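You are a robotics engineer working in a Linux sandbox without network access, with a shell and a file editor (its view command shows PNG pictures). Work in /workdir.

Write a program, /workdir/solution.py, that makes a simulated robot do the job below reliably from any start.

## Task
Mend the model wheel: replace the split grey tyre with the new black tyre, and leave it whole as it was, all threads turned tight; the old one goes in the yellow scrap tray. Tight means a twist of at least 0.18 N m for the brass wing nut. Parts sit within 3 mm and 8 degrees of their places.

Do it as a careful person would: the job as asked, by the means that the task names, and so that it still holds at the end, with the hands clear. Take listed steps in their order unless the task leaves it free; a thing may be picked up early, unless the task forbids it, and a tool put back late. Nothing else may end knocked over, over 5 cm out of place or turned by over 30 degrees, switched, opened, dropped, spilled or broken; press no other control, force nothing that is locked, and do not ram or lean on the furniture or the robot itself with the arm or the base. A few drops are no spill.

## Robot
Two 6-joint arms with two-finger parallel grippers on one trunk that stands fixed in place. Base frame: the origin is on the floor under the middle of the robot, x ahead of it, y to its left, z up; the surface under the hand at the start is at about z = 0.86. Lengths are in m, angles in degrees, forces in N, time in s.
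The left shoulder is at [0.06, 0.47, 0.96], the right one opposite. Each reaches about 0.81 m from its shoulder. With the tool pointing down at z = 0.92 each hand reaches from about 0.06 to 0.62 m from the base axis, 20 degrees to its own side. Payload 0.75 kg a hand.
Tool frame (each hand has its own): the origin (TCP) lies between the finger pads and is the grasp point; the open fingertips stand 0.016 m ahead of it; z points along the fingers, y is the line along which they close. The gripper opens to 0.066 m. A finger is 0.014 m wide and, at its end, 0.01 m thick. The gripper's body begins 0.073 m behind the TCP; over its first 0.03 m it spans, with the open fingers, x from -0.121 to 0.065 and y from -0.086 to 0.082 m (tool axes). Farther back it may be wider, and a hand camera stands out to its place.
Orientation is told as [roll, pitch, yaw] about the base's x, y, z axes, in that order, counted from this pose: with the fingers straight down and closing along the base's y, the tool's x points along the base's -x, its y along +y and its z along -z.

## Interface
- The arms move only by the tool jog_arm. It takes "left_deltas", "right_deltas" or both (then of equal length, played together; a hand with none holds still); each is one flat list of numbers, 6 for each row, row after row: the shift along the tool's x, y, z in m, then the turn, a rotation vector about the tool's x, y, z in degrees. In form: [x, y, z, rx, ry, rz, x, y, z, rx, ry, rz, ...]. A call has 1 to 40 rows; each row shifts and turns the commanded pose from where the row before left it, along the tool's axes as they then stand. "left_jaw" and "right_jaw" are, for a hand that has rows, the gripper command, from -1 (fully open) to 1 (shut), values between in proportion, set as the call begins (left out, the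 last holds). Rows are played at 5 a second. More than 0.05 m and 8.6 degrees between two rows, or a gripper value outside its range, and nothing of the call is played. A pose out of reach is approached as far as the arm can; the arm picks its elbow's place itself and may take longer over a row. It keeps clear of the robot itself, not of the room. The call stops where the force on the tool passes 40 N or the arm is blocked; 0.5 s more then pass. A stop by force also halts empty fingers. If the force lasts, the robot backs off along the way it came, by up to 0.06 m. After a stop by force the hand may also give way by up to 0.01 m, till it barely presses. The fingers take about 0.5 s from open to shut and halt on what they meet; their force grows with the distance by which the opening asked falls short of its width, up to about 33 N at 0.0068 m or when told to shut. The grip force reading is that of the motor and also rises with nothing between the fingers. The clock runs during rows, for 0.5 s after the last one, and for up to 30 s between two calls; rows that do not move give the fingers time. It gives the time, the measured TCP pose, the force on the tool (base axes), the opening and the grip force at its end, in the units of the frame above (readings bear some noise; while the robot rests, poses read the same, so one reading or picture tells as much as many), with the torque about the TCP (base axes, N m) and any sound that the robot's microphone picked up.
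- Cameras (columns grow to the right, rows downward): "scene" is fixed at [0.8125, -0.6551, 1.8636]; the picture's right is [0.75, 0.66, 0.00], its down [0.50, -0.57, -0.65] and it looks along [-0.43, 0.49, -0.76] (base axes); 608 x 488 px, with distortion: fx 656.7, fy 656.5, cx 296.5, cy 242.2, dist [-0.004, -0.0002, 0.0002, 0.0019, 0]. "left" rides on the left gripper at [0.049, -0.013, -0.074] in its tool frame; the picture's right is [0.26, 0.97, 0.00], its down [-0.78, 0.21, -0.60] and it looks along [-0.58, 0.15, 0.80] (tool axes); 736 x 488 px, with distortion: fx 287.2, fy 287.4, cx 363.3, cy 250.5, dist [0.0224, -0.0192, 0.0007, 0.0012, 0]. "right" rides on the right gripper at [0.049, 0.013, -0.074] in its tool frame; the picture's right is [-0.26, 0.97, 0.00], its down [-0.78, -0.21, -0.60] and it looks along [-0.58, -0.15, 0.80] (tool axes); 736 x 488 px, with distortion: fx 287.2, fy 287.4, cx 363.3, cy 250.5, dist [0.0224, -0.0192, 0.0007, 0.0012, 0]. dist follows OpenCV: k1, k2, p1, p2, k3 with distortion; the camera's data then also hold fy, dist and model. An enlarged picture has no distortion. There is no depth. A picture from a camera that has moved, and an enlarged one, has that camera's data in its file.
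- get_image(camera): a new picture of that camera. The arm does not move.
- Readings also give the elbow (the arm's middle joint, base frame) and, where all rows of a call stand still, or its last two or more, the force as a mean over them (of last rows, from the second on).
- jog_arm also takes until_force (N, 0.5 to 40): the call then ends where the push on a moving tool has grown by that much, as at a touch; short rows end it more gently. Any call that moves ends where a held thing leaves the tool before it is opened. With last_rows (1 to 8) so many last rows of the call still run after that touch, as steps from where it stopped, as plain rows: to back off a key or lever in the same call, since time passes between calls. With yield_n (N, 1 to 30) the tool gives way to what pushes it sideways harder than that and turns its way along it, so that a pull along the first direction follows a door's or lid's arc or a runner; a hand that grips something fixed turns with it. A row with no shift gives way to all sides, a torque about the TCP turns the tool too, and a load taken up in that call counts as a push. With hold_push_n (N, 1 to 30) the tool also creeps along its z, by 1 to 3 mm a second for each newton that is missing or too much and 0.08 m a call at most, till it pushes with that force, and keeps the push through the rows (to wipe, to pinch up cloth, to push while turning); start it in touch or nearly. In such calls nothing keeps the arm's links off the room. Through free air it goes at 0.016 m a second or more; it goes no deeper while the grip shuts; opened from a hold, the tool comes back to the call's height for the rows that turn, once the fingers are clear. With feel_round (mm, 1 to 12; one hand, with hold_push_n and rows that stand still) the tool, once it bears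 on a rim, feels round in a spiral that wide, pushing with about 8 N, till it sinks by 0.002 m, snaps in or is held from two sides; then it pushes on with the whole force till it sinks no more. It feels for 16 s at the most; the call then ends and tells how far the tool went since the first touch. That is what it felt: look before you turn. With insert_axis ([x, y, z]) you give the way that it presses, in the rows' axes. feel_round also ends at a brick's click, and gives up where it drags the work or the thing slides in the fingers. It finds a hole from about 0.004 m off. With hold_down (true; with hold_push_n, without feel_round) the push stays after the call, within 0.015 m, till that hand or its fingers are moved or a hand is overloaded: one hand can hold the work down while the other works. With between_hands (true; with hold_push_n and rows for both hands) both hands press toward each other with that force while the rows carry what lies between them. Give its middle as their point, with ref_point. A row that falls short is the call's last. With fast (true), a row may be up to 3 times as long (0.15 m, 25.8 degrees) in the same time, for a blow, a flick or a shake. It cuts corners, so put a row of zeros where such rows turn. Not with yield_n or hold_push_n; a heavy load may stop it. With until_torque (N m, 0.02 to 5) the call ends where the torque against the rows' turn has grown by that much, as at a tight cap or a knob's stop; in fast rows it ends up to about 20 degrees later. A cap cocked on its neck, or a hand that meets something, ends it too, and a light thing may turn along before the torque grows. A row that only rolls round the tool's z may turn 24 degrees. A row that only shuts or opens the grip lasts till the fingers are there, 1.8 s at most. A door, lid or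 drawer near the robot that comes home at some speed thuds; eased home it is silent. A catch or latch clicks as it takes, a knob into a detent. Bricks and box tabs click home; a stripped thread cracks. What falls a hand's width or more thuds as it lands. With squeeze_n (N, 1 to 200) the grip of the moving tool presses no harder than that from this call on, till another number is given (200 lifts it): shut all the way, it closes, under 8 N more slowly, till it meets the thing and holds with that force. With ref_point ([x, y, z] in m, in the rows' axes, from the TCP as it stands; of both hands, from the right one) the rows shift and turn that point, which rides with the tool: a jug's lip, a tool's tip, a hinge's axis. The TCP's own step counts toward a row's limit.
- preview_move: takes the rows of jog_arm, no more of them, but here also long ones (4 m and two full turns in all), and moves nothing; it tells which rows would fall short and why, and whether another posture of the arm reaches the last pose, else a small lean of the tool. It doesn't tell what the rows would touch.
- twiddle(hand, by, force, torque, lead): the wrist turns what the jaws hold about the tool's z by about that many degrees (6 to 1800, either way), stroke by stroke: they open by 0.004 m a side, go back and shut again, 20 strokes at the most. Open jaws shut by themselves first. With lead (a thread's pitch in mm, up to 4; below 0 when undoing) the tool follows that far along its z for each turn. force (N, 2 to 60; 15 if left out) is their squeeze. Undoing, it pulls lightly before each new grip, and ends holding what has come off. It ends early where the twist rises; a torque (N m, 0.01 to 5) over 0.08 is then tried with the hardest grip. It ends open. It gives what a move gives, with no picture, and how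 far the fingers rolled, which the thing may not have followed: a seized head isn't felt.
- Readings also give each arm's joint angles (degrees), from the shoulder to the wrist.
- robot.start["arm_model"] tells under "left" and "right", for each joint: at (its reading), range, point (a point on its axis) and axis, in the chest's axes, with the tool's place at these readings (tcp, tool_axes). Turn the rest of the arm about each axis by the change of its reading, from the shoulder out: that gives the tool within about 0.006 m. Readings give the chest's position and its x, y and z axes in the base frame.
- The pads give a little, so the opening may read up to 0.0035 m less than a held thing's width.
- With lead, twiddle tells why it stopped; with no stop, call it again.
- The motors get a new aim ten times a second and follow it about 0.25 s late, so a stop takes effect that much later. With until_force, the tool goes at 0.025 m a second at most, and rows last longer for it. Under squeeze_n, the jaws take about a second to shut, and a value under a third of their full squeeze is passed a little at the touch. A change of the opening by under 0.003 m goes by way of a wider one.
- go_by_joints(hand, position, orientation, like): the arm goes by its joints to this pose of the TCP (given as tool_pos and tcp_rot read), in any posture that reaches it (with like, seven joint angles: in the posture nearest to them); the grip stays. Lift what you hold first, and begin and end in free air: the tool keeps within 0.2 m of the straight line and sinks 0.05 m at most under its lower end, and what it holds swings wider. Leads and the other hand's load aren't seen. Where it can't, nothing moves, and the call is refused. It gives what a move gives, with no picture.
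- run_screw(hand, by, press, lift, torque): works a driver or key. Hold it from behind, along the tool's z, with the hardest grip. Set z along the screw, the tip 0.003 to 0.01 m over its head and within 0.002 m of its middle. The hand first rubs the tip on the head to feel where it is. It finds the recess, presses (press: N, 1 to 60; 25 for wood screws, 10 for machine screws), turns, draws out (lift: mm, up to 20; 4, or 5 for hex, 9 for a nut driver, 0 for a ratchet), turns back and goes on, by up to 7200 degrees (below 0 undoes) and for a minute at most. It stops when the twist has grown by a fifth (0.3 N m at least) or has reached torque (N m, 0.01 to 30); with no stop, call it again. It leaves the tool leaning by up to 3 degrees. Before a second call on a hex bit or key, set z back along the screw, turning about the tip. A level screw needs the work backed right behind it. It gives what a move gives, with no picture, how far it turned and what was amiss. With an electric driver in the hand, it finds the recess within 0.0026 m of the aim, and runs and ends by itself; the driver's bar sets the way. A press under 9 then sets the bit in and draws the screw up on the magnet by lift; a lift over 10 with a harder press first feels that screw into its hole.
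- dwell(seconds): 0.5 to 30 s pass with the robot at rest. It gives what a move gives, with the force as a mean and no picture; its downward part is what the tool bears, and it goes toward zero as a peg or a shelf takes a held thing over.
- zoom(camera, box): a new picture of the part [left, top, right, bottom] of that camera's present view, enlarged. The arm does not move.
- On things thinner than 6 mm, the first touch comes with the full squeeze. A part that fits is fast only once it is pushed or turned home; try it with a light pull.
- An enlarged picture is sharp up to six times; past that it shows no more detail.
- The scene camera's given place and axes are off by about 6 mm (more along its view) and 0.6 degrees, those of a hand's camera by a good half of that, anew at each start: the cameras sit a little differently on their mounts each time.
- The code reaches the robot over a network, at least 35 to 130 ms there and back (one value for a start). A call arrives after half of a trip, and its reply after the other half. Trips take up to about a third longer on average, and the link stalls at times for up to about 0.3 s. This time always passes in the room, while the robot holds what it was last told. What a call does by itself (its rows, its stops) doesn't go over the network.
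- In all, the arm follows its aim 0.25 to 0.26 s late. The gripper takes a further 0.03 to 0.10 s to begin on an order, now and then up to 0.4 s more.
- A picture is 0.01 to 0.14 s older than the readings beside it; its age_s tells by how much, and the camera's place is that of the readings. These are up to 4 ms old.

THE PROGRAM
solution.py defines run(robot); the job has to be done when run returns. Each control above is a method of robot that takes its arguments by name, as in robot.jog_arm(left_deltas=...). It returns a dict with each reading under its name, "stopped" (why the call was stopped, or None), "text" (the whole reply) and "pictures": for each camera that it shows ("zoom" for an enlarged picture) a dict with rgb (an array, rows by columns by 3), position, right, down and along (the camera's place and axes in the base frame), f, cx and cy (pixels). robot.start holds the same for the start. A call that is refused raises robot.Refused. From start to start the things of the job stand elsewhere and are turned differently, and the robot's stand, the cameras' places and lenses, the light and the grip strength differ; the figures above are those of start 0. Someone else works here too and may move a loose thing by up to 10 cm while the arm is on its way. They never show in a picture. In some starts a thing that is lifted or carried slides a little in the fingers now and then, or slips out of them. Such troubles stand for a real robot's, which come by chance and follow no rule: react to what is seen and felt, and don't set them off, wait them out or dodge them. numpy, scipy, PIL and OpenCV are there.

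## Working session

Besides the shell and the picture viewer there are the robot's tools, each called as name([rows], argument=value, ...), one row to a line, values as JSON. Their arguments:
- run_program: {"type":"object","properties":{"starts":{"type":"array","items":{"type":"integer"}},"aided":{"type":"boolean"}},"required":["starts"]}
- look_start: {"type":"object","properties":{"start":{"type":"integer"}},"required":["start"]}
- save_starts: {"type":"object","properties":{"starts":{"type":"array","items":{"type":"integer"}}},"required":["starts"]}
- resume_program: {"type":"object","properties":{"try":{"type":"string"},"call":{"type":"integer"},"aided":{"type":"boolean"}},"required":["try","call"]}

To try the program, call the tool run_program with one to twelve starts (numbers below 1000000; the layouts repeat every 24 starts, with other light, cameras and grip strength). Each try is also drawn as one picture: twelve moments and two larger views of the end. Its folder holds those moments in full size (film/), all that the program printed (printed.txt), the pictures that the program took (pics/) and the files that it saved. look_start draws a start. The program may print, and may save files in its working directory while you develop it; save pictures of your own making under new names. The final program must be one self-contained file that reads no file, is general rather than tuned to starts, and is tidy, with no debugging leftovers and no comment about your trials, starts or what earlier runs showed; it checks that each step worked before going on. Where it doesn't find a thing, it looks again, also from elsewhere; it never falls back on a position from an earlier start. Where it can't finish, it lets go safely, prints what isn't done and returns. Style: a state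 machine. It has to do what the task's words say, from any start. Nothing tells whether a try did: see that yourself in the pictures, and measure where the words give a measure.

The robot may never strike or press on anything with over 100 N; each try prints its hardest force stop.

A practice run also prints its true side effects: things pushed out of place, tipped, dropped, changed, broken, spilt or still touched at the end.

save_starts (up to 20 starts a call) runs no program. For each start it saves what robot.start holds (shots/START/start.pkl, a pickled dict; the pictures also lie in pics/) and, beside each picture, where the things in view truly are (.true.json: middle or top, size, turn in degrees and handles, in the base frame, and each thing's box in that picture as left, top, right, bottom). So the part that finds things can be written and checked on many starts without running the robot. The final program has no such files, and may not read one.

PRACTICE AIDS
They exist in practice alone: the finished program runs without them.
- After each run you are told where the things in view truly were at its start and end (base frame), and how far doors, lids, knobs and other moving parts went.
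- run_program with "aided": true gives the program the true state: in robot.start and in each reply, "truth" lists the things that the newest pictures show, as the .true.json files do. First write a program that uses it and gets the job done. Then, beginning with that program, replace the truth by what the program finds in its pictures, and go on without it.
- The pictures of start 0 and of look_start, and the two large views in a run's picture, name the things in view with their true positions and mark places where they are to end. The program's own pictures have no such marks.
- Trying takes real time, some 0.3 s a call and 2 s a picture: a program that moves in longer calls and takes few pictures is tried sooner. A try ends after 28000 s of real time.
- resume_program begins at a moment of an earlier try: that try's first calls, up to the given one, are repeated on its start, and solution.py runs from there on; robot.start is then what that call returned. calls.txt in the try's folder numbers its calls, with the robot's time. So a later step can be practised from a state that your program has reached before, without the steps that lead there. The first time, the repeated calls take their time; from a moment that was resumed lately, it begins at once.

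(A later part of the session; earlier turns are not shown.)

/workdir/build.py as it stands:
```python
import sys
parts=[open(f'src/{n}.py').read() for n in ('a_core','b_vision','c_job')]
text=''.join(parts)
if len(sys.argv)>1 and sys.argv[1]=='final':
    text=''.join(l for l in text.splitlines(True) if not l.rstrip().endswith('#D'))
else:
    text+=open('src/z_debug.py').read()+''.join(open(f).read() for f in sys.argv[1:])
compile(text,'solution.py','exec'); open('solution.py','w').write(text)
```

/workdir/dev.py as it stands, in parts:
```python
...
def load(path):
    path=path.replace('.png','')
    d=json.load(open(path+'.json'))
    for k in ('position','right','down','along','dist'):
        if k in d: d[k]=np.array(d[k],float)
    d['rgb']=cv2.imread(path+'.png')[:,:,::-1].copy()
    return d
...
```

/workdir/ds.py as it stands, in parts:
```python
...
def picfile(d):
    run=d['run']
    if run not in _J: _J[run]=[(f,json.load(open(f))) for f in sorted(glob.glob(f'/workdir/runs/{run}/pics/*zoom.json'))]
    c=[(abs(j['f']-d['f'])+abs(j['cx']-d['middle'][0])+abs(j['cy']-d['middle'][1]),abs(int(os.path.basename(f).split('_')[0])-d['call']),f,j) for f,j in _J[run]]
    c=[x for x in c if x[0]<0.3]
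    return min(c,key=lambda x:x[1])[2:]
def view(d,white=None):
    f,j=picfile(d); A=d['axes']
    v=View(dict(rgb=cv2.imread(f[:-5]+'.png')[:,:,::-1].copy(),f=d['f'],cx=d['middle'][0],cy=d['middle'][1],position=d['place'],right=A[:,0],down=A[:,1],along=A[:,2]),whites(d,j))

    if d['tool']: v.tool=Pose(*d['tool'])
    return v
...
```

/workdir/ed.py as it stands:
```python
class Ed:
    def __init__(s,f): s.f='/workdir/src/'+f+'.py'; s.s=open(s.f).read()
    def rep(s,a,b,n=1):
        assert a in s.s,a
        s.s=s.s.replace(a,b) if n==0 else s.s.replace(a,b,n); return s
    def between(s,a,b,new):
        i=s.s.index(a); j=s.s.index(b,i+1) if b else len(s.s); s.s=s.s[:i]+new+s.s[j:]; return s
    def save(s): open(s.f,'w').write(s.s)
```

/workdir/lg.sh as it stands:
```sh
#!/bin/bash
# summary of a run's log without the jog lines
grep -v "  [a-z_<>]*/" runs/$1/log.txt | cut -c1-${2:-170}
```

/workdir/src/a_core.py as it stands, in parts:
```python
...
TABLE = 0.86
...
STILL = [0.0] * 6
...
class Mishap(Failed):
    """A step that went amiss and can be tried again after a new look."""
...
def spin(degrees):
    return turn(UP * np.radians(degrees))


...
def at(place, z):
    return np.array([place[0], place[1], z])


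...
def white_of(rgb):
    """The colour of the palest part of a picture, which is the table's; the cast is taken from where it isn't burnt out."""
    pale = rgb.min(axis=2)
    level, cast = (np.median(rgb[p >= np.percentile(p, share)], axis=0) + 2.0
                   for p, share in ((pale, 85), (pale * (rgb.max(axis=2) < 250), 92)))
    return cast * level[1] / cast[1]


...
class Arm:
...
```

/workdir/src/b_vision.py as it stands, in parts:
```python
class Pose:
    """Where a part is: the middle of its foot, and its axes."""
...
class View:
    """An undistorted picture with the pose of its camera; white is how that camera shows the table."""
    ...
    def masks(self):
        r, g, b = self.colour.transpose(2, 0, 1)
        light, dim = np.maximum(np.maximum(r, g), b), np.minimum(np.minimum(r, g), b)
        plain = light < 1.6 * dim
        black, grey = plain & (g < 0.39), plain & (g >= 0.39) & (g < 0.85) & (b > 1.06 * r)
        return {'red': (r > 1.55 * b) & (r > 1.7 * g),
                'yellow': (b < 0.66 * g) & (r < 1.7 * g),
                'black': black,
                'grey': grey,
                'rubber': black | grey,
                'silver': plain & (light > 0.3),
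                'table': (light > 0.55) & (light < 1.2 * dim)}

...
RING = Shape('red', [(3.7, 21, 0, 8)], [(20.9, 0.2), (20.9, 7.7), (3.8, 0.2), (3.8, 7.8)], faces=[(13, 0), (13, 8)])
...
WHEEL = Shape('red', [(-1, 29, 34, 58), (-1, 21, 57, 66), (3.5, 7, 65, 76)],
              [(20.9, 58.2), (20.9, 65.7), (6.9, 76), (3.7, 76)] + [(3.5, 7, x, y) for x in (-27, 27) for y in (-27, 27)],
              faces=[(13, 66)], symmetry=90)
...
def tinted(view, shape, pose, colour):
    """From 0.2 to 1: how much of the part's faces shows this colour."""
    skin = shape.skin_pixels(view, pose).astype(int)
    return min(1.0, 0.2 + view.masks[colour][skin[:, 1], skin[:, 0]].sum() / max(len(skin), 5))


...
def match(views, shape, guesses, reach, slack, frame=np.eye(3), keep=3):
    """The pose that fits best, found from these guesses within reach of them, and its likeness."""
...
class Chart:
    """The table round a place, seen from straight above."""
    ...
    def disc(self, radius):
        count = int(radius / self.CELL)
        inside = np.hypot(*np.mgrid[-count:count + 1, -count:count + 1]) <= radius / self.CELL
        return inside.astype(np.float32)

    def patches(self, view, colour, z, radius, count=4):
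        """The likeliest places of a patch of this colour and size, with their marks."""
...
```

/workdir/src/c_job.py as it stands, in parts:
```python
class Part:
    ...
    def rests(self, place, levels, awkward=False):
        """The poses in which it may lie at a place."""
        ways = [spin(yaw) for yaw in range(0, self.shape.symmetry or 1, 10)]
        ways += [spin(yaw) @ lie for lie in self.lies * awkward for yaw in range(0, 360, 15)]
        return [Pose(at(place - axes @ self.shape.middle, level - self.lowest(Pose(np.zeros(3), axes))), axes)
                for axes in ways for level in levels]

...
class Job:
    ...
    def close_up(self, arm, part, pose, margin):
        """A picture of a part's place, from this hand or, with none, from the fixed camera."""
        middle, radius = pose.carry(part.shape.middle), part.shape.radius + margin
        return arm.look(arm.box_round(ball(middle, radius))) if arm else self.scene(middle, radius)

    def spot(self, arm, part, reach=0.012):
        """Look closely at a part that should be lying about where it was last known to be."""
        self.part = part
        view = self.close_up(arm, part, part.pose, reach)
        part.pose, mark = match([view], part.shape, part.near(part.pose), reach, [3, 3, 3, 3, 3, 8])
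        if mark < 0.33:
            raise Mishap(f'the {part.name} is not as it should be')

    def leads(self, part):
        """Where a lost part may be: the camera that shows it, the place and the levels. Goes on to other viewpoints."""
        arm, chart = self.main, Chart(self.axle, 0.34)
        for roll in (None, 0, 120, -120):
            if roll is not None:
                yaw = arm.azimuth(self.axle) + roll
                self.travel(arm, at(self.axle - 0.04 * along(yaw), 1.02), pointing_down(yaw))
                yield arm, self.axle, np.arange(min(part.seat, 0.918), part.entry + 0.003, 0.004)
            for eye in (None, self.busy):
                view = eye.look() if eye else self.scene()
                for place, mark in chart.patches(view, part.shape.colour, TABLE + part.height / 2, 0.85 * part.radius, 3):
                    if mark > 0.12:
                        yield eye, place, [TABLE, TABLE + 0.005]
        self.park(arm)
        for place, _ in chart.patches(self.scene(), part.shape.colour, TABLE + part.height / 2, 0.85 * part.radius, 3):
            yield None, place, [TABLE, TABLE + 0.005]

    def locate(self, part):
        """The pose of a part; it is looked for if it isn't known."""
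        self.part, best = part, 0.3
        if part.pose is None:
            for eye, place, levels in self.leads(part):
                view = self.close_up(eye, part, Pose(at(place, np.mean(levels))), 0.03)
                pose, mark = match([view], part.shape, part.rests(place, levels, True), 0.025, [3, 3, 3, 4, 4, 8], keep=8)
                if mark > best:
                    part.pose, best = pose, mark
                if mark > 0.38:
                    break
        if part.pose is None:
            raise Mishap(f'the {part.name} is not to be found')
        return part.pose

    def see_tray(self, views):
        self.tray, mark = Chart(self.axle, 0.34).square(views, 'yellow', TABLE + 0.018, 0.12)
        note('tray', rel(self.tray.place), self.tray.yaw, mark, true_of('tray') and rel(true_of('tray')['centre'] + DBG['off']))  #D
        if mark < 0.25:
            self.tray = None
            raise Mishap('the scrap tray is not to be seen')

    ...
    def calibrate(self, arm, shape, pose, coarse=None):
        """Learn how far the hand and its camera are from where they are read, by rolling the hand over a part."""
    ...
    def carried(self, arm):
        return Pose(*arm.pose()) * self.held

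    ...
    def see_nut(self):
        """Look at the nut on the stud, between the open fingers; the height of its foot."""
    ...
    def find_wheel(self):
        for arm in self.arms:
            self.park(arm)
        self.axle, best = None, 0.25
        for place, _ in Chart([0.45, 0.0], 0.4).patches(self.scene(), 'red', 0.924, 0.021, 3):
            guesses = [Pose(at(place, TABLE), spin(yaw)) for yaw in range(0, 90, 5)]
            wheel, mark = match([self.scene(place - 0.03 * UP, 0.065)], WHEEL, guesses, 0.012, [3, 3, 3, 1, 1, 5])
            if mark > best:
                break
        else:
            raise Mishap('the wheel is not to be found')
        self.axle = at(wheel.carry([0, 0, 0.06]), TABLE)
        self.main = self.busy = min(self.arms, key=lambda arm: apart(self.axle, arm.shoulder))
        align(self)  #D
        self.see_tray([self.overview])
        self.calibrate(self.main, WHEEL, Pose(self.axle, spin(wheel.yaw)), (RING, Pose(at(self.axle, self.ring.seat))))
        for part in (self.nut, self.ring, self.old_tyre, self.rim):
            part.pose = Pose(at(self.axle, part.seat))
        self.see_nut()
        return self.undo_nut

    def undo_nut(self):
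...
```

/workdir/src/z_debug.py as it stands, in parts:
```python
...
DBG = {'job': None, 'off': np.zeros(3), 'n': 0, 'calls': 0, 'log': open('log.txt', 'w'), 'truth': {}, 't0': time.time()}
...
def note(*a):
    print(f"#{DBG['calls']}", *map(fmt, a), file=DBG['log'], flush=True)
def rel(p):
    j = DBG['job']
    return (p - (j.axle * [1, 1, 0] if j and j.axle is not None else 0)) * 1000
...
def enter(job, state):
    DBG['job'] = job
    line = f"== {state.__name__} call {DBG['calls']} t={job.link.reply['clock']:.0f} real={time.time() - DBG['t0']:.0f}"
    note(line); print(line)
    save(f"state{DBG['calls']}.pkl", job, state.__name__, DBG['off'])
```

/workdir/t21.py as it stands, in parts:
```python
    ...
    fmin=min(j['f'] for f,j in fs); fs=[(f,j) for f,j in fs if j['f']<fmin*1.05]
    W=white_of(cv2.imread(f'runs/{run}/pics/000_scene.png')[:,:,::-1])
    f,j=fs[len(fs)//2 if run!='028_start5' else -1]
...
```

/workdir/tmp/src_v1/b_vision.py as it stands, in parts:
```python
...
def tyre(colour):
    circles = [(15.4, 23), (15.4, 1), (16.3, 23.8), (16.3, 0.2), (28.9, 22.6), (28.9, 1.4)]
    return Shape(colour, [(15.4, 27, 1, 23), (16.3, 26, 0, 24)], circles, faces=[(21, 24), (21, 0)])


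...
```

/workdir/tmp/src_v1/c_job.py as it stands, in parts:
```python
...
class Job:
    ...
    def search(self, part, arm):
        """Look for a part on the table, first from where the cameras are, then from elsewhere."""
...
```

```bash
cd /workdir && cat > /tmp/e.py <<'EOF'
from ed import Ed
e=Ed('b_vision')
e.rep("black, grey = plain & (g < 0.39), plain & (g >= 0.39) & (g < 0.85) & (b > 1.06 * r)","bluish = plain & (g < 0.95) & (b > 1.07 * r)")
e.rep('''                'black': black,
                'grey': grey,
                'rubber': black | grey,
''','''                'black': plain & (g < 0.53),
                'grey': bluish & (g > 0.42),
                'rubber': bluish | plain & (g < 0.39),
''')
e.save()
e=Ed('c_job')
e.between("    def locate(self, part):","    def see_tray",'''    def locate(self, part):
        """The pose of a part; it is looked for if it isn't known."""
        self.part, best = part, 0.3
        twins = [tyre.pose for tyre in (self.old_tyre, self.new_tyre) if tyre.pose and part.tint]
        if part.pose is None:
            for eye, place, levels in self.leads(part):
                view = self.close_up(eye, part, Pose(at(place, np.mean(levels))), 0.03)
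                pose, mark = match([view], part.shape, part.rests(place, levels, True), 0.025, [3, 3, 3, 4, 4, 8], keep=8)
                mark *= tinted(view, part.shape, pose, part.tint) if part.tint else 1
                if mark > best and all(np.linalg.norm(pose.place - twin.place) > 0.015 for twin in twins):
                    part.pose, best = pose, mark
                if best > 0.38:
                    break
        if part.pose is None:
            raise Mishap(f'the {part.name} is not to be found')
        return part.pose

''')
e.rep('''        self.see_tray([self.overview])
        self.calibrate(self.main, WHEEL, Pose(self.axle, spin(wheel.yaw)), (RING, Pose(at(self.axle, self.ring.seat))))
        for part in (self.nut, self.ring, self.old_tyre, self.rim):
            part.pose = Pose(at(self.axle, part.seat))
        self.see_nut()
''','''        self.see_tray([self.overview])
        for part in (self.nut, self.ring, self.old_tyre, self.rim):
            part.pose = Pose(at(self.axle, part.seat))
        self.locate(self.new_tyre)
        self.calibrate(self.main, WHEEL, Pose(self.axle, spin(wheel.yaw)), (RING, Pose(at(self.axle, self.ring.seat))))
        self.see_nut()
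''')
e.rep("        if mark < 0.33:\n","        if mark < 0.3:\n")
e.save()
EOF
PYTHONPATH=. python3 /tmp/e.py; python3 build.py; cat > t24.py <<'EOF'
from ds import *
import re
for run in sorted(os.path.basename(r) for r in glob.glob('runs/028_*')):
    fs=[(f,json.load(open(f))) for f in sorted(glob.glob(f'runs/{run}/pics/*zoom.json'))]
    fs=[(f,j) for f,j in fs if j['position'][2]>1.3]
    fmin=min(j['f'] for f,j in fs); fs=[(f,j) for f,j in fs if j['f']<fmin*1.05]
    W=white_of(cv2.imread(f'runs/{run}/pics/000_scene.png')[:,:,::-1])
    ax=np.array([float(x) for x in re.search(r'axle \[(.*?)\]',open(f'runs/{run}/log.txt').read())[1].split()])/1000
    for f,j in (fs[0],fs[-1]):
        v=View(dict(rgb=cv2.imread(f[:-5]+'.png')[:,:,::-1].copy(),**{k:j[k] for k in('f','cx','cy','position','right','down','along')}),W)
        print(run,*[f"{((p-ax)[:2]*1000).round()} {m:.2f}" for p,m in Chart(ax,.34).patches(v,'rubber',.872,.85*.029,4)])
EOF
python3 t24.py
```

```text
028_start11 [ 76. -96.] 0.44 [-10.  16.] 0.42 [ 144. -100.] 0.32 [-12. -20.] 0.32
028_start11 [-30. 126.] 0.43 [-10.  16.] 0.42 [142. -98.] 0.33 [-14. -20.] 0.30
028_start14 [154. -88.] 0.66 [  66. -186.] 0.47 [  66. -224.] 0.45 [ 16. -14.] 0.28
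028_start14 [154. -88.] 0.66 [  8. 156.] 0.36 [-26.  32.] 0.31 [ 16. -14.] 0.29
028_start2 [150. -94.] 0.62 [  52. -210.] 0.44 [ 20. -12.] 0.40 [216.  98.] 0.36
028_start2 [150. -94.] 0.62 [ 20. -14.] 0.42 [-24. 134.] 0.39 [-18.  22.] 0.36
028_start20 [150. -92.] 0.56 [  66. -102.] 0.47 [ 20. -10.] 0.43 [140. 288.] 0.38
028_start20 [150. -92.] 0.55 [ 34. 128.] 0.46 [ 22. -10.] 0.42 [142. 290.] 0.38
028_start3 [152. -92.] 0.61 [ 16. -18.] 0.45 [94. -6.] 0.45 [ 86. -40.] 0.40
028_start3 [152. -92.] 0.61 [ 16. -18.] 0.46 [190. 154.] 0.35 [ 56. 138.] 0.35
028_start5 [ 160. -104.] 0.60 [ 88. -10.] 0.44 [238. -52.] 0.43 [200. -54.] 0.40
028_start5 [ 160. -104.] 0.61 [  52. -214.] 0.52 [238. -52.] 0.43 [200. -54.] 0.41
028_start6 [-50. -96.] 0.59 [190. 232.] 0.50 [218.  84.] 0.45 [142. 278.] 0.27
028_start6 [190. 232.] 0.50 [218.  84.] 0.45 [-40. 116.] 0.42 [142. 278.] 0.27
028_start8 [-96. -18.] 0.49 [-16.  14.] 0.48 [-16. -22.] 0.28 [-172. -320.] 0.23
028_start8 [-16.  14.] 0.49 [ -2. 188.] 0.43 [-16. -22.] 0.27 [ 32. 180.] 0.25
```

```bash
cd /workdir && cat > /tmp/e.py <<'EOF'
from ed import Ed
e=Ed('b_vision')
e.between("        inner, outer = self.disc(radius), self.disc(1.3","        found = []\n        for _ in range(count)",'''        discs = [self.disc(size) for size in (radius, 1.35 * radius, 1.35 * radius + 0.012)]
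        inner, near, outer = (cv2.filter2D(painted, -1, disc, borderType=cv2.BORDER_CONSTANT) for disc in discs)
        marks = inner / discs[0].sum() - 1.5 * (outer - near) / (discs[2].sum() - discs[1].sum())
''')
e.rep("axis=-1) < radius + 0.01] = -1","axis=-1) < 1.35 * radius + 0.01] = -1")
e.save()
e=Ed('c_job')
e.rep("0.85 * part.radius, 3)","part.radius, 4)",0)
e.save()
EOF
PYTHONPATH=. python3 /tmp/e.py; python3 build.py; sed -i 's/\.85\*\.029/.029/' t24.py; python3 t24.py; cat > t25.py <<'EOF'
from ds import *
import re
for run in sorted(os.path.basename(r) for r in glob.glob('runs/028_*')):
    fs=[(f,json.load(open(f))) for f in sorted(glob.glob(f'runs/{run}/pics/*zoom.json'))]
    fs=[(f,j) for f,j in fs if j['position'][2]>1.3]
    fmin=min(j['f'] for f,j in fs); fs=[(f,j) for f,j in fs if j['f']<fmin*1.05]
    W=white_of(cv2.imread(f'runs/{run}/pics/000_scene.png')[:,:,::-1])
    ax=np.array([float(x) for x in re.search(r'axle \[(.*?)\]',open(f'runs/{run}/log.txt').read())[1].split()])/1000
    sp=re.findall(r'spot \[(.*?)\]',open(f'runs/{run}/log.txt').read())[:2]
    f,j=fs[len(fs)//2]
    v=View(dict(rgb=cv2.imread(f[:-5]+'.png')[:,:,::-1].copy(),**{k:j[k] for k in('f','cx','cy','position','right','down','along')}),W)
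    print(run,sp,'\n   nut',*[f"{((p-ax)[:2]*1000).round()} {m:.2f}" for p,m in Chart(ax,.34).patches(v,'yellow',.868,.017,4)],'ring',*[f"{((p-ax)[:2]*1000).round()} {m:.2f}" for p,m in Chart(ax,.34).patches(v,'red',.864,.021,2)])
EOF
python3 t25.py
```

```text
028_start11 [  62. -100.] 1.00 [-18.   2.] 0.55 [118. 304.] 0.50 [-314. -314.] 0.30
028_start11 [-20. 124.] 0.91 [-20.   2.] 0.52 [118. 304.] 0.51 [-314. -314.] 0.30
028_start14 [  66. -206.] 0.87 [146. -86.] 0.47 [246. 182.] 0.43 [236.  28.] 0.42
028_start14 [  8. 160.] 0.74 [146. -86.] 0.48 [238.  30.] 0.42 [244. 184.] 0.39
028_start2 [  52. -224.] 0.97 [ 2. 18.] 0.41 [230.  28.] 0.41 [142. -96.] 0.40
028_start2 [-22. 134.] 0.73 [142. -96.] 0.40 [230.  28.] 0.40 [ 2. 18.] 0.38
028_start20 [ 70. -90.] 0.99 [  6. 312.] 0.50 [226.  30.] 0.46 [288. 192.] 0.45
028_start20 [ 38. 130.] 0.66 [  6. 312.] 0.50 [226.  30.] 0.45 [288. 192.] 0.45
028_start3 [ 92. -22.] 0.97 [-72. 302.] 0.42 [226. 102.] 0.41 [-22.  10.] 0.37
028_start3 [ 58. 140.] 0.73 [-72. 302.] 0.42 [228. 102.] 0.41 [-20.   8.] 0.38
028_start5 [80. -6.] 0.92 [-12.   8.] 0.46 [ 156. -112.] 0.43 [208.  82.] 0.43
028_start5 [  54. -214.] 0.83 [ 156. -112.] 0.44 [208.  82.] 0.43 [210.  16.] 0.41
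028_start6 [-46. -96.] 0.97 [214.  72.] 0.49 [130. 284.] 0.37 [194. 234.] 0.33
028_start6 [-38. 114.] 0.82 [214.  72.] 0.50 [130. 284.] 0.37 [194. 234.] 0.33
028_start8 [-20.   2.] 0.60 [116. 304.] 0.53 [-92. -18.] 0.53 [-178. -314.] 0.30
028_start8 [  8. 186.] 0.87 [-22.   2.] 0.58 [116. 304.] 0.53 [-178. -314.] 0.30
028_start11 ['-0.086  0.036  0.05 ', '-0.076 -0.058  0.05 '] 
   nut [-84. 102.] 0.38 [-54. 178.] 0.36 [ -6. 166.] 0.36 [ 42. 144.] 0.33 ring [-74. -62.] 0.92 [ -80. -182.] 0.00
028_start14 ['-0.086  0.046  0.05 ', '-0.084 -0.042  0.05 '] 
   nut [-20. 100.] 0.36 [-82.  46.] 0.34 [ 58. 124.] 0.33 [-40. 154.] 0.33 ring [-84. -40.] 0.91 [ -94. -290.] 0.00
028_start2 ['-0.088  0.036  0.05 ', '0.1   0.144 0.05 '] 
   nut [-90.  34.] 0.35 [-50.  76.] 0.35 [ 24. 138.] 0.33 [  4. 192.] 0.32 ring [100. 144.] 0.93 [ 102. -110.] 0.00
028_start20 ['-0.08   0.062  0.05 ', '-0.072 -0.062  0.05 '] 
   nut [ 68. 174.] 0.35 [-4. 70.] 0.32 [-80.  64.] 0.32 [80. 90.] 0.32 ring [-70. -56.] 0.96 [ -68. -318.] 0.00
028_start3 [' 0.014 -0.094  0.05 ', ' 0.07  -0.106  0.05 '] 
   nut [86. 76.] 0.31 [  8. -96.] 0.29 [ 32. 196.] 0.26 [  8. 130.] 0.25 ring [  70. -104.] 0.90 [  56. -242.] 0.00
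028_start5 ['0.014 0.094 0.05 ', '-0.07  -0.068  0.05 '] 
   nut [  92. -252.] 0.42 [  86. -174.] 0.40 [-46.  32.] 0.35 [  -2. -176.] 0.34 ring [-32.  22.] 0.78 [ -42. -240.] 0.00
028_start6 ['0.078 0.064 0.05 ', '0.078 0.124 0.05 '] 
   nut [-82. 136.] 0.77 [ -2. 174.] 0.58 [ 8. 88.] 0.48 [-78.  80.] 0.41 ring [ 80. 120.] 0.85 [  66. -136.] 0.00
028_start8 [' 0.014 -0.094  0.05 ', '-0.054 -0.096  0.05 '] 
   nut [ 10. -98.] 0.37 [ 60. 144.] 0.31 [-48. 234.] 0.31 [-46. 142.] 0.30 ring [-56. -98.] 0.95 [-64.  90.] 0.00
```

```bash
cd /workdir && cat > /tmp/e.py <<'EOF'
from ed import Ed
e=Ed('c_job')
e.rep("        arm, chart = self.main, Chart(self.axle, 0.34)\n        for roll in (None","        arm, chart = self.main, Chart(self.axle, 0.34)\n        patch = part.shape.colour, TABLE + part.height / 2, part.radius / 2 + part.width / 4\n        for roll in (None")
e.rep("part.shape.colour, TABLE + part.height / 2, part.radius, 4)","*patch)",0)
e.save()
e=Ed('z_debug')
e.rep("note(line); print(line)","note(line)")
e.save()
EOF
PYTHONPATH=. python3 /tmp/e.py; sed -n '/def leads/,/def locate/p' src/c_job.py; cat > src/x_drop.py <<'EOF'


PLAN = {'wing nut': 0.8, 'bead ring': 0.4, 'grey tyre': 0.5, 'black tyre': 0.5}
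_jog = Arm.jog
def _dropping(self, rows, jaw=None, **o):
    j = DBG['job']
    if 'rng' not in DBG:
        DBG['rng'] = np.random.default_rng(int(abs(self.link.robot.start['left_tool_pos'][0] * 1e7 + self.link.robot.start['right_tool_pos'][1] * 1e5)) + SEED); DBG['dropped'] = set()
    names = [f.name for f in traceback.extract_stack()]
    if j and j.held and 'travel' in names and 'rise' not in names and 'recover' not in names and self.pose()[0][2] > 0.975 and len(rows) > 6:
        key = j.part.name, 'put_on' in names
        if key not in DBG['dropped']:
            DBG['dropped'].add(key)
            if DBG['rng'].random() < PLAN[j.part.name]:
                n = int(DBG['rng'].integers(0, len(rows) // 6 + 1))
                if n: _jog(self, rows[:6 * n])
                note('FORCED DROP', *key, rel(j.carried(self).place))
                _jog(self, rows[6 * n:6 * n + 6] + STILL * 2, jaw=-1); _jog(self, STILL * 3, jaw=1)
                raise Mishap('forced drop of ' + j.part.name)
    return _jog(self, rows, jaw, **o)
Arm.jog = _dropping
SEED = 0
EOF
python3 build.py src/x_drop.py
```

```text
    def leads(self, part):
        """Where a lost part may be: the camera that shows it, the place and the levels. Goes on to other viewpoints."""
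        arm, chart = self.main, Chart(self.axle, 0.34)
        patch = part.shape.colour, TABLE + part.height / 2, part.radius / 2 + part.width / 4
        for roll in (None, 0, 120, -120):
            if roll is not None:
                yaw = arm.azimuth(self.axle) + roll
                self.travel(arm, at(self.axle - 0.04 * along(yaw), 1.02), pointing_down(yaw))
                yield arm, self.axle, np.arange(min(part.seat, 0.918), part.entry + 0.003, 0.004)
            for eye in (None, self.busy):
                view = eye.look() if eye else self.scene()
                for place, mark in chart.patches(view, *patch):
                    if mark > 0.12:
                        yield eye, place, [TABLE, TABLE + 0.005]
        self.park(arm)
        for place, _ in chart.patches(self.scene(), *patch):
            yield None, place, [TABLE, TABLE + 0.005]

    def locate(self, part):
```

run_program(starts=[0,7,12,15,21,22], aided=true)

```text
start 0: the program ran to its end; ended at 706 s after 685 calls; force stops 11, the hardest at 50 N; side effects: none; picture: runs/029_start0/film.png
truly, at the start (base frame, m): new black tyre middle [0.509, -0.176, 0.872], turned 136.0 degrees; red bead ring middle [0.4, -0.17, 0.922], turned -90.0 degrees; brass wing nut middle [0.4, -0.17, 0.935], turned -90.0 degrees; split grey tyre middle [0.4, -0.17, 0.906], turned -90.0 degrees; yellow scrap tray top [0.395, 0.01, 0.864], turned -81.0 degrees; yellow scrap tray middle [0.395, 0.01, 0.872], turned -81.0 degrees; failed grey print with shifted layers middle [0.556, -0.269, 0.867], turned 164.0 degrees; right catch of the spare battery middle [0.597, -0.15, 0.919], slid to -0.0 (shut 0.0, open 0.003); battery charger plug middle [0.65, 0.048, 0.96], turned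 0.0 degrees; spare drill battery middle [0.63, -0.15, 0.918], turned 0.0 degrees; battery charger middle [0.63, -0.17, 0.884], turned 0.0 degrees; battery charger cord middle [0.625, -0.01, 0.874]; left catch of the spare battery middle [0.664, -0.15, 0.919], slid to -0.0 (shut 0.0, open 0.003); wooden backing block middle [0.65, -0.39, 0.879], turned 94.0 degrees
truly, at the end (base frame, m): new black tyre middle [0.399, -0.17, 0.906], turned 131.0 degrees; red bead ring middle [0.399, -0.17, 0.922], turned -66.0 degrees; brass wing nut middle [0.424, -0.215, 0.867], turned 84.0 degrees; split grey tyre middle [0.394, 0.007, 0.876], turned -43.0 degrees; yellow scrap tray top [0.395, 0.01, 0.864], turned -81.0 degrees; silver wheel rim middle [0.4, -0.17, 0.911], turned -60.0 degrees; failed grey print with shifted layers middle [0.556, -0.269, 0.867], turned 164.0 degrees; wooden backing block middle [0.65, -0.39, 0.879], turned 94.0 degrees; white USB test lamp middle [0.597, -0.619, 0.864], turned 105.0 degrees; right catch of the spare battery middle [0.597, -0.15, 0.919], slid to -0.0 (shut 0.0, open 0.003)
truly, parts that move: right catch of the spare battery slides from 0 (shut) to 3 (open) mm: -0 at the start, -0 to -0 on the way, -0 at the end; left catch of the spare battery slides from 0 (shut) to 3 (open) mm: -0 at the start, -0 to -0 on the way, -0 at the end
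Mishap: forced drop of wing nut
Mishap: forced drop of bead ring
Mishap: stopped in row 2 (right hand): the force on the tool passed its limit at 43 N (the readings are from after the stop); the commanded pose is now the measured one
Mishap: stopped in row 2 (right hand): the force on the tool passed its limit at 42 N (the readings are from after the stop); the commanded pose is now the measured one
Mishap: stopped in row 2 (right hand): the force on the tool passed its limit at 50 N (the readings are from after the stop); the commanded pose is now the measured one
Mishap: stopped in row 2 (right hand): the force on the tool passed its limit at 44 N (the readings are from after the stop); the commanded pose is now the measured one
Mishap: stopped in row 2 (right hand): the force on the tool passed its limit at 42 N (the readings are from after the stop); the commanded pose is now the measured one
Mishap: stopped in row 2 (right hand): the force on the tool passed its limit at 41 N (the readings are from after the stop); the commanded pose is now the measured one
Mishap: stopped in row 2 (right hand): the force on the tool passed its limit at 48 N (the readings are from after the stop); the commanded pose is now the measured one
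Mishap: stopped in row 2 (right hand): the force on the tool passed its limit at 41 N (the readings are from after the stop); the commanded pose is now the measured one
Mishap: stopped in row 2 (right hand): the force on the tool passed its limit at 40 N (the readings are from after the stop); the commanded pose is now the measured one
Mishap: stopped in row 2 (right hand): the force on the tool passed its limit at 42 N (the readings are from after the stop); the commanded pose is now the measured one
Mishap: stopped in row 2 (right hand): the force on the tool passed its limit at 42 N (the readings are from after the stop); the commanded pose is now the measured one
Not done: "start nut" and the steps after it; stopped in row 2 (right hand): the force on the tool passed its limit at 42 N (the readings are from after the stop); the commanded pose is now the measured one

start 7: the program ran to its end; ended at 874 s after 788 calls; force stops 0; side effects: none; picture: runs/029_start7/film.png
truly, at the start (base frame, m): new black tyre middle [0.346, 0.041, 0.872], turned -160.0 degrees; red bead ring middle [0.45, 0.08, 0.922], turned -90.0 degrees; brass wing nut middle [0.45, 0.08, 0.935], turned -90.0 degrees; split grey tyre middle [0.45, 0.08, 0.906], turned -90.0 degrees; yellow scrap tray top [0.428, 0.236, 0.864], turned -115.0 degrees; yellow scrap tray middle [0.428, 0.236, 0.872], turned -115.0 degrees; battery charger plug middle [0.7, 0.298, 0.96], turned 0.0 degrees; right catch of the spare battery middle [0.646, 0.1, 0.919], slid to -0.0 (shut 0.0, open 0.003); failed grey print with shifted layers middle [0.606, -0.019, 0.867], turned 164.0 degrees; battery charger cord middle [0.675, 0.24, 0.874]; spare drill battery middle [0.68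, 0.1, 0.918], turned 0.0 degrees
truly, at the end (base frame, m): new black tyre middle [0.45, 0.08, 0.906], turned -152.0 degrees; red bead ring middle [0.45, 0.08, 0.922], turned -64.0 degrees; brass wing nut middle [0.45, 0.08, 0.934], turned 46.0 degrees; split grey tyre middle [0.425, 0.238, 0.876], turned -33.0 degrees; yellow scrap tray top [0.428, 0.236, 0.864], turned -115.0 degrees; yellow scrap tray middle [0.428, 0.236, 0.872], turned -115.0 degrees; white USB test lamp middle [0.647, -0.369, 0.864], turned 105.0 degrees; battery charger plug middle [0.7, 0.298, 0.96], turned 0.0 degrees
truly, parts that move: right catch of the spare battery slides from 0 (shut) to 3 (open) mm: -0 at the start, -0 to -0 on the way, -0 at the end
Mishap: forced drop of wing nut
Mishap: the wing nut is not as it should be
Mishap: forced drop of wing nut
Done: the new tyre is on, the wing nut is tight and the old tyre is in the tray.

start 12: the program ran to its end; ended at 920 s after 923 calls; force stops 0; side effects: failed print3 was pushed out of place; picture: runs/029_start12/film.png
truly, at the start (base frame, m): new black tyre middle [0.449, 0.06, 0.872], turned 147.0 degrees; red bead ring middle [0.45, 0.13, 0.922], turned -90.0 degrees; brass wing nut middle [0.45, 0.13, 0.935], turned -90.0 degrees; split grey tyre middle [0.45, 0.13, 0.906], turned -90.0 degrees; yellow scrap tray top [0.467, 0.291, 0.864], turned -116.0 degrees; yellow scrap tray middle [0.467, 0.291, 0.872], turned -116.0 degrees; battery charger plug middle [0.7, 0.348, 0.96], turned 0.0 degrees; battery charger cord middle [0.675, 0.29, 0.874]; spare drill battery middle [0.68, 0.15, 0.918], turned 0.0 degrees; left catch of the spare battery middle [0.714, 0.15, 0.919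], slid to -0.0 (shut 0.0, open 0.003); battery charger middle [0.68, 0.13, 0.884], turned 0.0 degrees
truly, at the end (base frame, m): new black tyre middle [0.45, 0.129, 0.906], turned -86.0 degrees; red bead ring middle [0.45, 0.13, 0.922], turned 164.0 degrees; brass wing nut middle [0.412, 0.063, 0.867], turned 81.0 degrees; split grey tyre middle [0.468, 0.293, 0.876], turned -34.0 degrees; yellow scrap tray top [0.467, 0.291, 0.864], turned -116.0 degrees; yellow scrap tray middle [0.467, 0.291, 0.872], turned -116.0 degrees; white USB test lamp middle [0.647, -0.319, 0.864], turned 105.0 degrees; battery charger plug middle [0.7, 0.348, 0.96], turned 0.0 degrees
truly, parts that move: left catch of the spare battery slides from 0 (shut) to 3 (open) mm: -0 at the start, -0 to -0 on the way, -0 at the end; right catch of the spare battery slides from 0 (shut) to 3 (open) mm: -0 at the start, -0 to -0 on the way, -0 at the end
Mishap: forced drop of wing nut
Mishap: forced drop of bead ring
Mishap: forced drop of black tyre
Mishap: forced drop of black tyre
Mishap: the fingers do not get down to the wing nut
Mishap: the wing nut is not well in the hand
Mishap: the fingers do not get down to the wing nut
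Mishap: the fingers do not get down to the wing nut
Mishap: the fingers do not get down to the wing nut
Mishap: the fingers do not get down to the wing nut
Mishap: the fingers do not get down to the wing nut
Mishap: the fingers do not get down to the wing nut
Mishap: the fingers do not get down to the wing nut
Not done: "start nut" and the steps after it; the fingers do not get down to the wing nut

start 15: the program ran to its end; ended at 1059 s after 1030 calls; force stops 0; side effects: cw tyre old was dropped, not set down; picture: runs/029_start15/film.png
truly, at the start (base frame, m): new black tyre middle [0.435, -0.11, 0.872], turned 102.0 degrees; red bead ring middle [0.4, 0.08, 0.922], turned -90.0 degrees; brass wing nut middle [0.4, 0.08, 0.935], turned -90.0 degrees; split grey tyre middle [0.4, 0.08, 0.906], turned -90.0 degrees; yellow scrap tray top [0.359, 0.206, 0.864], turned -79.0 degrees; yellow scrap tray middle [0.359, 0.206, 0.872], turned -79.0 degrees; right catch of the spare battery middle [0.596, 0.1, 0.919], slid to -0.0 (shut 0.0, open 0.003); failed grey print with shifted layers middle [0.556, -0.019, 0.867], turned 164.0 degrees; spare drill battery middle [0.63, 0.1, 0.918], turned 0.0 degrees; battery charger plug middle [0.65, 0.298, 0.96], turned 0.0 degrees; battery charger cord middle [0.625, 0.24, 0.874]; battery charger middle [0.63, 0.08, 0.884], turned 0.0 degrees; left catch of the spare battery middle [0.664, 0.1, 0.919], slid to -0.0 (shut 0.0, open 0.003); wooden backing block middle [0.65, -0.14, 0.879], turned 94.0 degrees
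truly, at the end (base frame, m): new black tyre middle [0.4, 0.081, 0.906], turned 140.0 degrees; red bead ring middle [0.4, 0.08, 0.922], turned -8.0 degrees; brass wing nut middle [0.4, 0.08, 0.934], turned -128.0 degrees; split grey tyre middle [0.334, 0.228, 0.876], turned -70.0 degrees; yellow scrap tray top [0.358, 0.207, 0.864], turned -80.0 degrees; yellow scrap tray middle [0.358, 0.207, 0.872], turned -80.0 degrees; white USB test lamp middle [0.597, -0.369, 0.864], turned 105.0 degrees; battery charger plug middle [0.65, 0.298, 0.96], turned 0.0 degrees; battery charger cord middle [0.625, 0.24, 0.874]
truly, parts that move: right catch of the spare battery slides from 0 (shut) to 3 (open) mm: -0 at the start, -0 to -0 on the way, -0 at the end; left catch of the spare battery slides from 0 (shut) to 3 (open) mm: -0 at the start, -0 to -0 on the way, -0 at the end
Mishap: forced drop of wing nut
Mishap: forced drop of bead ring
Mishap: forced drop of grey tyre
Mishap: forced drop of black tyre
Mishap: forced drop of bead ring
Mishap: forced drop of wing nut
Done: the new tyre is on, the wing nut is tight and the old tyre is in the tray.

start 21: the program ran to its end; ended at 894 s after 871 calls; force stops 0; side effects: cw rim tipped; cw rim was pushed out of place; picture: runs/029_start21/film.png
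truly, at the start (base frame, m): new black tyre middle [0.322, 0.032, 0.872], turned -43.0 degrees; red bead ring middle [0.4, 0.03, 0.922], turned -90.0 degrees; brass wing nut middle [0.4, 0.03, 0.935], turned -90.0 degrees; split grey tyre middle [0.4, 0.03, 0.906], turned -90.0 degrees; yellow scrap tray top [0.407, 0.186, 0.864], turned -125.0 degrees; yellow scrap tray middle [0.407, 0.186, 0.872], turned -125.0 degrees; battery charger plug middle [0.65, 0.248, 0.96], turned 0.0 degrees; failed grey print with shifted layers middle [0.556, -0.069, 0.867], turned 164.0 degrees; battery charger cord middle [0.625, 0.19, 0.874]; right catch of the spare battery middle [0.596, 0.05, 0.919], slid to -0.0 (shut 0.0, open 0.003); spare drill battery middle [0.63, 0.05, 0.918], turned 0.0 degrees; battery charger middle [0.63, 0.03, 0.884], turned 0.0 degrees
truly, at the end (base frame, m): new black tyre middle [0.489, 0.002, 0.888], turned -120.0 degrees; red bead ring middle [0.399, 0.031, 0.902], turned -28.0 degrees; brass wing nut middle [0.316, 0.115, 0.868], turned -16.0 degrees; split grey tyre middle [0.406, 0.188, 0.876], turned -38.0 degrees; yellow scrap tray top [0.407, 0.186, 0.864], turned -125.0 degrees; yellow scrap tray middle [0.407, 0.186, 0.872], turned -125.0 degrees; white USB test lamp middle [0.597, -0.419, 0.864], turned 105.0 degrees; battery charger plug middle [0.65, 0.248, 0.96], turned 0.0 degrees
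truly, parts that move: right catch of the spare battery slides from 0 (shut) to 3 (open) mm: -0 at the start, -0 to -0 on the way, -0 at the end
Mishap: forced drop of wing nut
Mishap: forced drop of bead ring
Mishap: stopped in row 7 (right hand): the arm was blocked (hand on something outside); the commanded pose is now the measured one
Mishap: stopped in row 7 (right hand): the arm was blocked (hand on something outside); the commanded pose is now the measured one
Mishap: the bead ring is not as it should be
Mishap: the bead ring is not as it should be
Mishap: the bead ring is not as it should be
Mishap: the bead ring is not as it should be
Mishap: the bead ring is not as it should be
Mishap: the bead ring is not as it should be
Mishap: the bead ring is not as it should be
Mishap: the bead ring is not as it should be
Mishap: the bead ring is not as it should be
Not done: "fit ring" and the steps after it; the bead ring is not as it should be

start 22: the program ran to its end; ended at 1493 s after 1135 calls; force stops 0; side effects: cw tyre old was dropped, not set down; picture: runs/029_start22/film.png
truly, at the start (base frame, m): new black tyre middle [0.472, -0.194, 0.872], turned 162.0 degrees; red bead ring middle [0.4, -0.07, 0.922], turned -90.0 degrees; brass wing nut middle [0.4, -0.07, 0.935], turned -90.0 degrees; split grey tyre middle [0.4, -0.07, 0.906], turned -90.0 degrees; yellow scrap tray top [0.479, 0.095, 0.864], turned -56.0 degrees; yellow scrap tray middle [0.479, 0.095, 0.872], turned -56.0 degrees; failed grey print with shifted layers middle [0.556, -0.169, 0.867], turned 164.0 degrees; right catch of the spare battery middle [0.596, -0.05, 0.919], slid to -0.0 (shut 0.0, open 0.003); battery charger plug middle [0.65, 0.148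, 0.96], turned 0.0 degrees; spare drill battery middle [0.63, -0.05, 0.918], turned 0.0 degrees; battery charger cord middle [0.625, 0.09, 0.874]; battery charger middle [0.63, -0.07, 0.884], turned 0.0 degrees; wooden backing block middle [0.65, -0.29, 0.879], turned 94.0 degrees
truly, at the end (base frame, m): new black tyre middle [0.472, -0.194, 0.872], turned 162.0 degrees; red bead ring middle [0.386, -0.176, 0.864], turned -60.0 degrees; brass wing nut middle [0.344, -0.12, 0.868], turned 126.0 degrees; split grey tyre middle [0.332, 0.016, 0.889], turned -31.0 degrees; yellow scrap tray top [0.479, 0.095, 0.864], turned -56.0 degrees; white USB test lamp middle [0.597, -0.519, 0.864], turned 105.0 degrees; silver wheel rim middle [0.4, -0.07, 0.911], turned -57.0 degrees; failed grey print with shifted layers middle [0.556, -0.169, 0.867], turned 164.0 degrees; wooden backing block middle [0.65, -0.29, 0.879], turned 94.0 degrees; yellow scrap tray middle [0.479, 0.095, 0.872], turned -56.0 degrees
truly, parts that move: right catch of the spare battery slides from 0 (shut) to 3 (open) mm: -0 at the start, -0 to -0 on the way, -0 at the end
Mishap: forced drop of wing nut
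Mishap: forced drop of grey tyre
Mishap: the hand cannot be set true
Mishap: the grey tyre is not to be found
Mishap: the grey tyre is not to be found
Mishap: the grey tyre is not to be found
Mishap: the grey tyre is not to be found
Mishap: the grey tyre is not to be found
Mishap: the grey tyre is not to be found
Mishap: the grey tyre is not to be found
Mishap: the grey tyre is not to be found
Mishap: the grey tyre is not to be found
Mishap: the grey tyre is not to be found
Not done: "scrap tyre" and the steps after it; the grey tyre is not to be found
```

```bash
cd /workdir && ./lg.sh 029_start0 150 | sed -n '/FORCED DROP wing/,+6p;/== start_nut/,+7p' | head -24; grep -m1 -B9 "passed its limit" runs/029_start0/log.txt | cut -c1-200; echo; ./lg.sh 029_start12 150 | grep -v "new black\|split grey" | sed -n '/FORCED DROP wing/,+5p;/== start_nut/,+7p' | head -34; grep -m1 -B12 "do not get down" runs/029_start12/log.txt | cut -c1-200
```

```text
#191 FORCED DROP wing nut False [  3.6 -21.3 977.8]
#193 MISHAP forced drop of wing nut
#195 == undo_nut call 195 t=253 real=304
#197 SEE28 locate brass wing nut [ 26.2 -47.4 856.4] tilt 89.4 yaw -93 m=0.52 | true [ 24.  -45.  858.6] tilt 90 yaw 84.0
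#197 == remove_nut call 197 t=253 real=307
#197 == remove_ring call 197 t=253 real=307
#200 grasp bead ring right roll 4.5 lean 0. cost 0.2261
#511 == start_nut call 511 t=532 real=625
#514 grasp wing nut right roll -35.8 lean 40.0 cost 206.0
#520 SEE49 spot brass wing nut [ 23.3 -45.2 857.3] tilt 91.2 yaw -94 m=0.64 | true [ 24.  -45.  858.6] tilt 90 yaw 84.0
#523 MISHAP stopped in row 2 (right hand): the force on the tool passed its limit at 43 N (the readings are from after the stop); the commanded pose i
#527 == start_nut call 527 t=550 real=651
#529 SEE50 locate brass wing nut [ 26.  -47.2 855.9] tilt 89.5 yaw -93 m=0.54 | true [ 24.  -45.  858.6] tilt 90 yaw 84.0
#532 grasp wing nut right roll -36.0 lean 40.0 cost 206.5
#536 SEE51 spot brass wing nut [ 23.4 -45.4 857.1] tilt 91.2 yaw -95 m=0.65 | true [ 24.  -45.  858.6] tilt 90 yaw 84.0
#543 == start_nut call 543 t=566 real=680
#545 SEE52 locate brass wing nut [ 26.  -47.1 855.8] tilt 89.5 yaw -93 m=0.53 | true [ 24.  -45.  858.6] tilt 90 yaw 84.0
#548 grasp wing nut right roll -36.0 lean 40.0 cost 206.5
#552 SEE53 spot brass wing nut [ 22.8 -45.2 857.3] tilt 91.2 yaw -95 m=0.63 | true [ 24.  -45.  858.6] tilt 90 yaw 84.0
#556 MISHAP stopped in row 2 (right hand): the force on the tool passed its limit at 50 N (the readings are from after the stop); the commanded pose i
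#559 == start_nut call 559 t=582 real=708
#561 SEE54 locate brass wing nut [ 25.9 -47.  855.6] tilt 89.6 yaw -93 m=0.53 | true [ 24.  -45.  858.6] tilt 90 yaw 84.0
#564 grasp wing nut right roll -36.1 lean 40.0 cost 206.6
#575 == start_nut call 575 t=597 real=738
#514 grasp wing nut right roll -35.8 lean 40.0 cost 206.0
#515   take/open_to/_dropping r p=[ -0.8  -0.2 964.8] lean=[0.7 0.5] roll=-0 aim=[0.5 0.5 9.1] gap=65.8 F=[ 3.5  0.6 -2.2] Tz=0.01  
#516   rise/move/_dropping r p=[ -0.5  -0.2 985.9] lean=[0.8 0.5] roll=-0 aim=[-0.   0.6 12.2] gap=65.8 F=[ 0.6  0.8 -3.4] Tz=0.01  
#517   travel/move/_dropping r p=[ 16.4 -47.2 997.5] lean=[-32.7  21.5] roll=-37 aim=[-1.2  1.3  3.8] gap=65.8 F=[6.  0.8 0.1] Tz=-0.1  
#518   travel/move/_dropping r p=[ 22.1 -43.9 925.3] lean=[-34.3  22.2] roll=-38 aim=[ -7.6   2.1 -20. ] gap=65.3 F=[-5.9 -0.7 16.1] Tz=0.13  
#519   close_up/look/_dropping r p=[ 22.2 -43.6 925.4] lean=[-34.5  22.2] roll=-38 aim=[ -7.9   1.9 -20.1] gap=65.6 F=[-5.6 -1.4 17.8] Tz=0.18  
#520 SEE49 spot brass wing nut [ 23.3 -45.2 857.3] tilt 91.2 yaw -94 m=0.64 | true [ 24.  -45.  858.6] tilt 90 yaw 84.0
#521   take/open_to/_dropping r p=[ 21.1 -41.1 925.3] lean=[-34.6  22.2] roll=-38 aim=[ -8.4  -0.7 -20.1] gap=53.1 F=[-0.8  0.3 16.6] Tz=-0.17  
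#522   approach/move/_dropping r p=[ 20.3 -41.6 924.5] lean=[-33.5  23. ] roll=-41 aim=[-17.9   0.9 -41.5] gap=53.6 F=[-1.9 -2.6 29.4] Tz=0.05  
#523   approach/move/_dropping r p=[ 20.2 -42.1 924.7] lean=[-33.5  23.2] roll=-41 aim=[0. 0. 0.] gap=56.3 F=[-2.1 -0.2  2.1] Tz=-0.05 stopped in row 2 (right hand): the force on the tool passed its l

#181 FORCED DROP wing nut False [-73.2 -44.5 975.9]
#183 MISHAP forced drop of wing nut
#185 == undo_nut call 185 t=249 real=279
#187 SEE29 locate brass wing nut [-47.  -68.5 858.4] tilt 90.4 yaw 112 m=0.46 | true [-43.  -70.  858.6] tilt 90 yaw 111.0
#187 == remove_nut call 187 t=249 real=282
#187 == remove_ring call 187 t=249 real=282
#643 == start_nut call 643 t=667 real=725
#646 grasp wing nut left roll 72.1 lean 12.0 cost 84.3
#652 SEE67 spot brass wing nut [-41.6 -70.2 853.5] tilt 86.5 yaw 101 m=0.32 | true [-43.  -71.  858.6] tilt 90 yaw 111.0
#669 MISHAP the fingers do not get down to the wing nut
#672 == start_nut call 672 t=696 real=767
#674 SEE68 locate brass wing nut [-43.6 -71.3 864.2] tilt 91.4 yaw 111 m=0.61 | true [-43.  -71.  858.6] tilt 90 yaw 111.0
#677 grasp wing nut left roll 71.8 lean 12.0 cost 87.7
#681 SEE69 spot brass wing nut [-42.  -71.3 857.2] tilt 88.5 yaw 112 m=0.45 | true [-43.  -71.  858.6] tilt 90 yaw 111.0
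#717 == start_nut call 717 t=736 real=820
#719 SEE70 locate brass wing nut [ 16.3 167.8 859.8] tilt 174.5 yaw -164 m=0.20 | true [-38.  -67.  858.6] tilt 90 yaw 81.0
#720 SEE71 locate brass wing nut [-42.6 -65.8 857.7] tilt 90.1 yaw 82 m=0.62 | true [-38.  -67.  858.6] tilt 90 yaw 81.0
#723 grasp wing nut left roll 41.7 lean 28.0 cost 146.7
#728 SEE72 spot brass wing nut [-36.6 -67.9 857.9] tilt 88.6 yaw 80 m=0.59 | true [-38.  -67.  858.6] tilt 90 yaw 81.0
#742 MISHAP the fingers do not get down to the wing nut
#746 == start_nut call 746 t=764 real=857
#748 SEE73 locate brass wing nut [ 18.9 165.8 864.6] tilt 174.3 yaw 16 m=0.21 | true [-38.  -67.  858.6] tilt 90 yaw 81.0
#774 == start_nut call 774 t=789 real=884
#776 SEE76 locate brass wing nut [ 16.1 167.9 859.8] tilt 176.3 yaw -167 m=0.21 | true [-38.  -67.  858.6] tilt 90 yaw 81.0
#777 SEE77 locate brass wing nut [-42.6 -65.7 857.6] tilt 90.3 yaw 82 m=0.63 | true [-38.  -67.  858.6] tilt 90 yaw 81.0
#780 grasp wing nut left roll 41.6 lean 28.0 cost 151.0
#784 SEE78 spot brass wing nut [-36.7 -67.8 857.7] tilt 88.6 yaw 79 m=0.58 | true [-38.  -67.  858.6] tilt 90 yaw 81.0
#800 MISHAP the fingers do not get down to the wing nut
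#804 == start_nut call 804 t=815 real=914
#806 SEE79 locate brass wing nut [ 19.1 165.8 864.7] tilt 174.5 yaw 16 m=0.22 | true [-38.  -67.  858.6] tilt 90 yaw 81.0
#837 == start_nut call 837 t=844 real=954
#839 SEE82 locate brass wing nut [ 16.3 168.  859.6] tilt 174.5 yaw 16 m=0.21 | true [-38.  -67.  858.6] tilt 90 yaw 81.0
#840 SEE83 locate brass wing nut [-42.6 -65.7 857.6] tilt 90.4 yaw 82 m=0.63 | true [-38.  -67.  858.6] tilt 90 yaw 81.0
#843 grasp wing nut left roll 41.6 lean 28.0 cost 151.1
#658   creep/nudge/_dropping l p=[-36.6 -69.4 892.3] lean=[ 4.3 10.6] roll=60 aim=[-0.4  1.1  1.4] gap=51.7 F=[-7.5 -1.   0.3] Tz=0.06  
#659   creep/nudge/_dropping l p=[-36.8 -70.  890.5] lean=[ 4.4 10.7] roll=60 aim=[-0.3  2.7  0.8] gap=51.7 F=[-8.6 -1.3  0.7] Tz=0.06  
#660   creep/nudge/_dropping l p=[-36.7 -70.  890.3] lean=[ 4.4 10.7] roll=60 aim=[-0.4  4.1  1. ] gap=51.9 F=[-6.3 -1.3  0.7] Tz=0.07  
#661   creep/nudge/_dropping l p=[-36.4 -70.2 890.2] lean=[ 4.4 10.7] roll=61 aim=[-0.7  5.5  1.1] gap=51.9 F=[-7.8 -1.8  0.5] Tz=0.06  
#662   creep/nudge/_dropping l p=[-35.6 -70.8 889.6] lean=[ 4.2 10.6] roll=61 aim=[-1.7  6.6 -0.9] gap=51.8 F=[ 1.6 -1.7  2.8] Tz=0.05  
#663   creep/nudge/_dropping l p=[-35.7 -70.9 889.5] lean=[ 4.1 10.7] roll=61 aim=[-2.5  7.9 -0.8] gap=51.8 F=[-4.1 -2.7  2.5] Tz=0.08  
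#664   creep/nudge/_dropping l p=[-35.7 -70.8 889.3] lean=[ 4.2 10.8] roll=61 aim=[-3.3  9.2 -0.6] gap=51.7 F=[ 1.1 -2.4  2.8] Tz=0.06  
#665   creep/nudge/_dropping l p=[-35.9 -70.5 889.2] lean=[ 4.2 10.8] roll=61 aim=[-3.7 10.4 -0.5] gap=51.7 F=[-0.  -2.5  2.6] Tz=0.11  
#666   creep/nudge/_dropping l p=[-36.8 -69.3 888.8] lean=[ 4.8 10.9] roll=61 aim=[-2.7 11.5 -2.5] gap=51.5 F=[-5.8 -3.4  3.6] Tz=0.07  
#667   creep/nudge/_dropping l p=[-36.8 -69.3 888.8] lean=[ 4.9 10.8] roll=61 aim=[-2.2 12.6 -5. ] gap=51.4 F=[-3.9 -4.3  6.4] Tz=0.03  
#668   creep/nudge/_dropping l p=[-36.3 -69.5 888.7] lean=[ 4.8 10.9] roll=61 aim=[-2.1 13.5 -7.4] gap=51.7 F=[-4.  -2.9  8.3] Tz=0.03  
#669   creep/nudge/_dropping l p=[-36.  -69.6 888.5] lean=[ 4.7 10.8] roll=61 aim=[-2.6 13.4  4.8] gap=51.7 F=[ 7.6 -2.7  7.5] Tz=0.07  
#669 MISHAP the fingers do not get down to the wing nut
```

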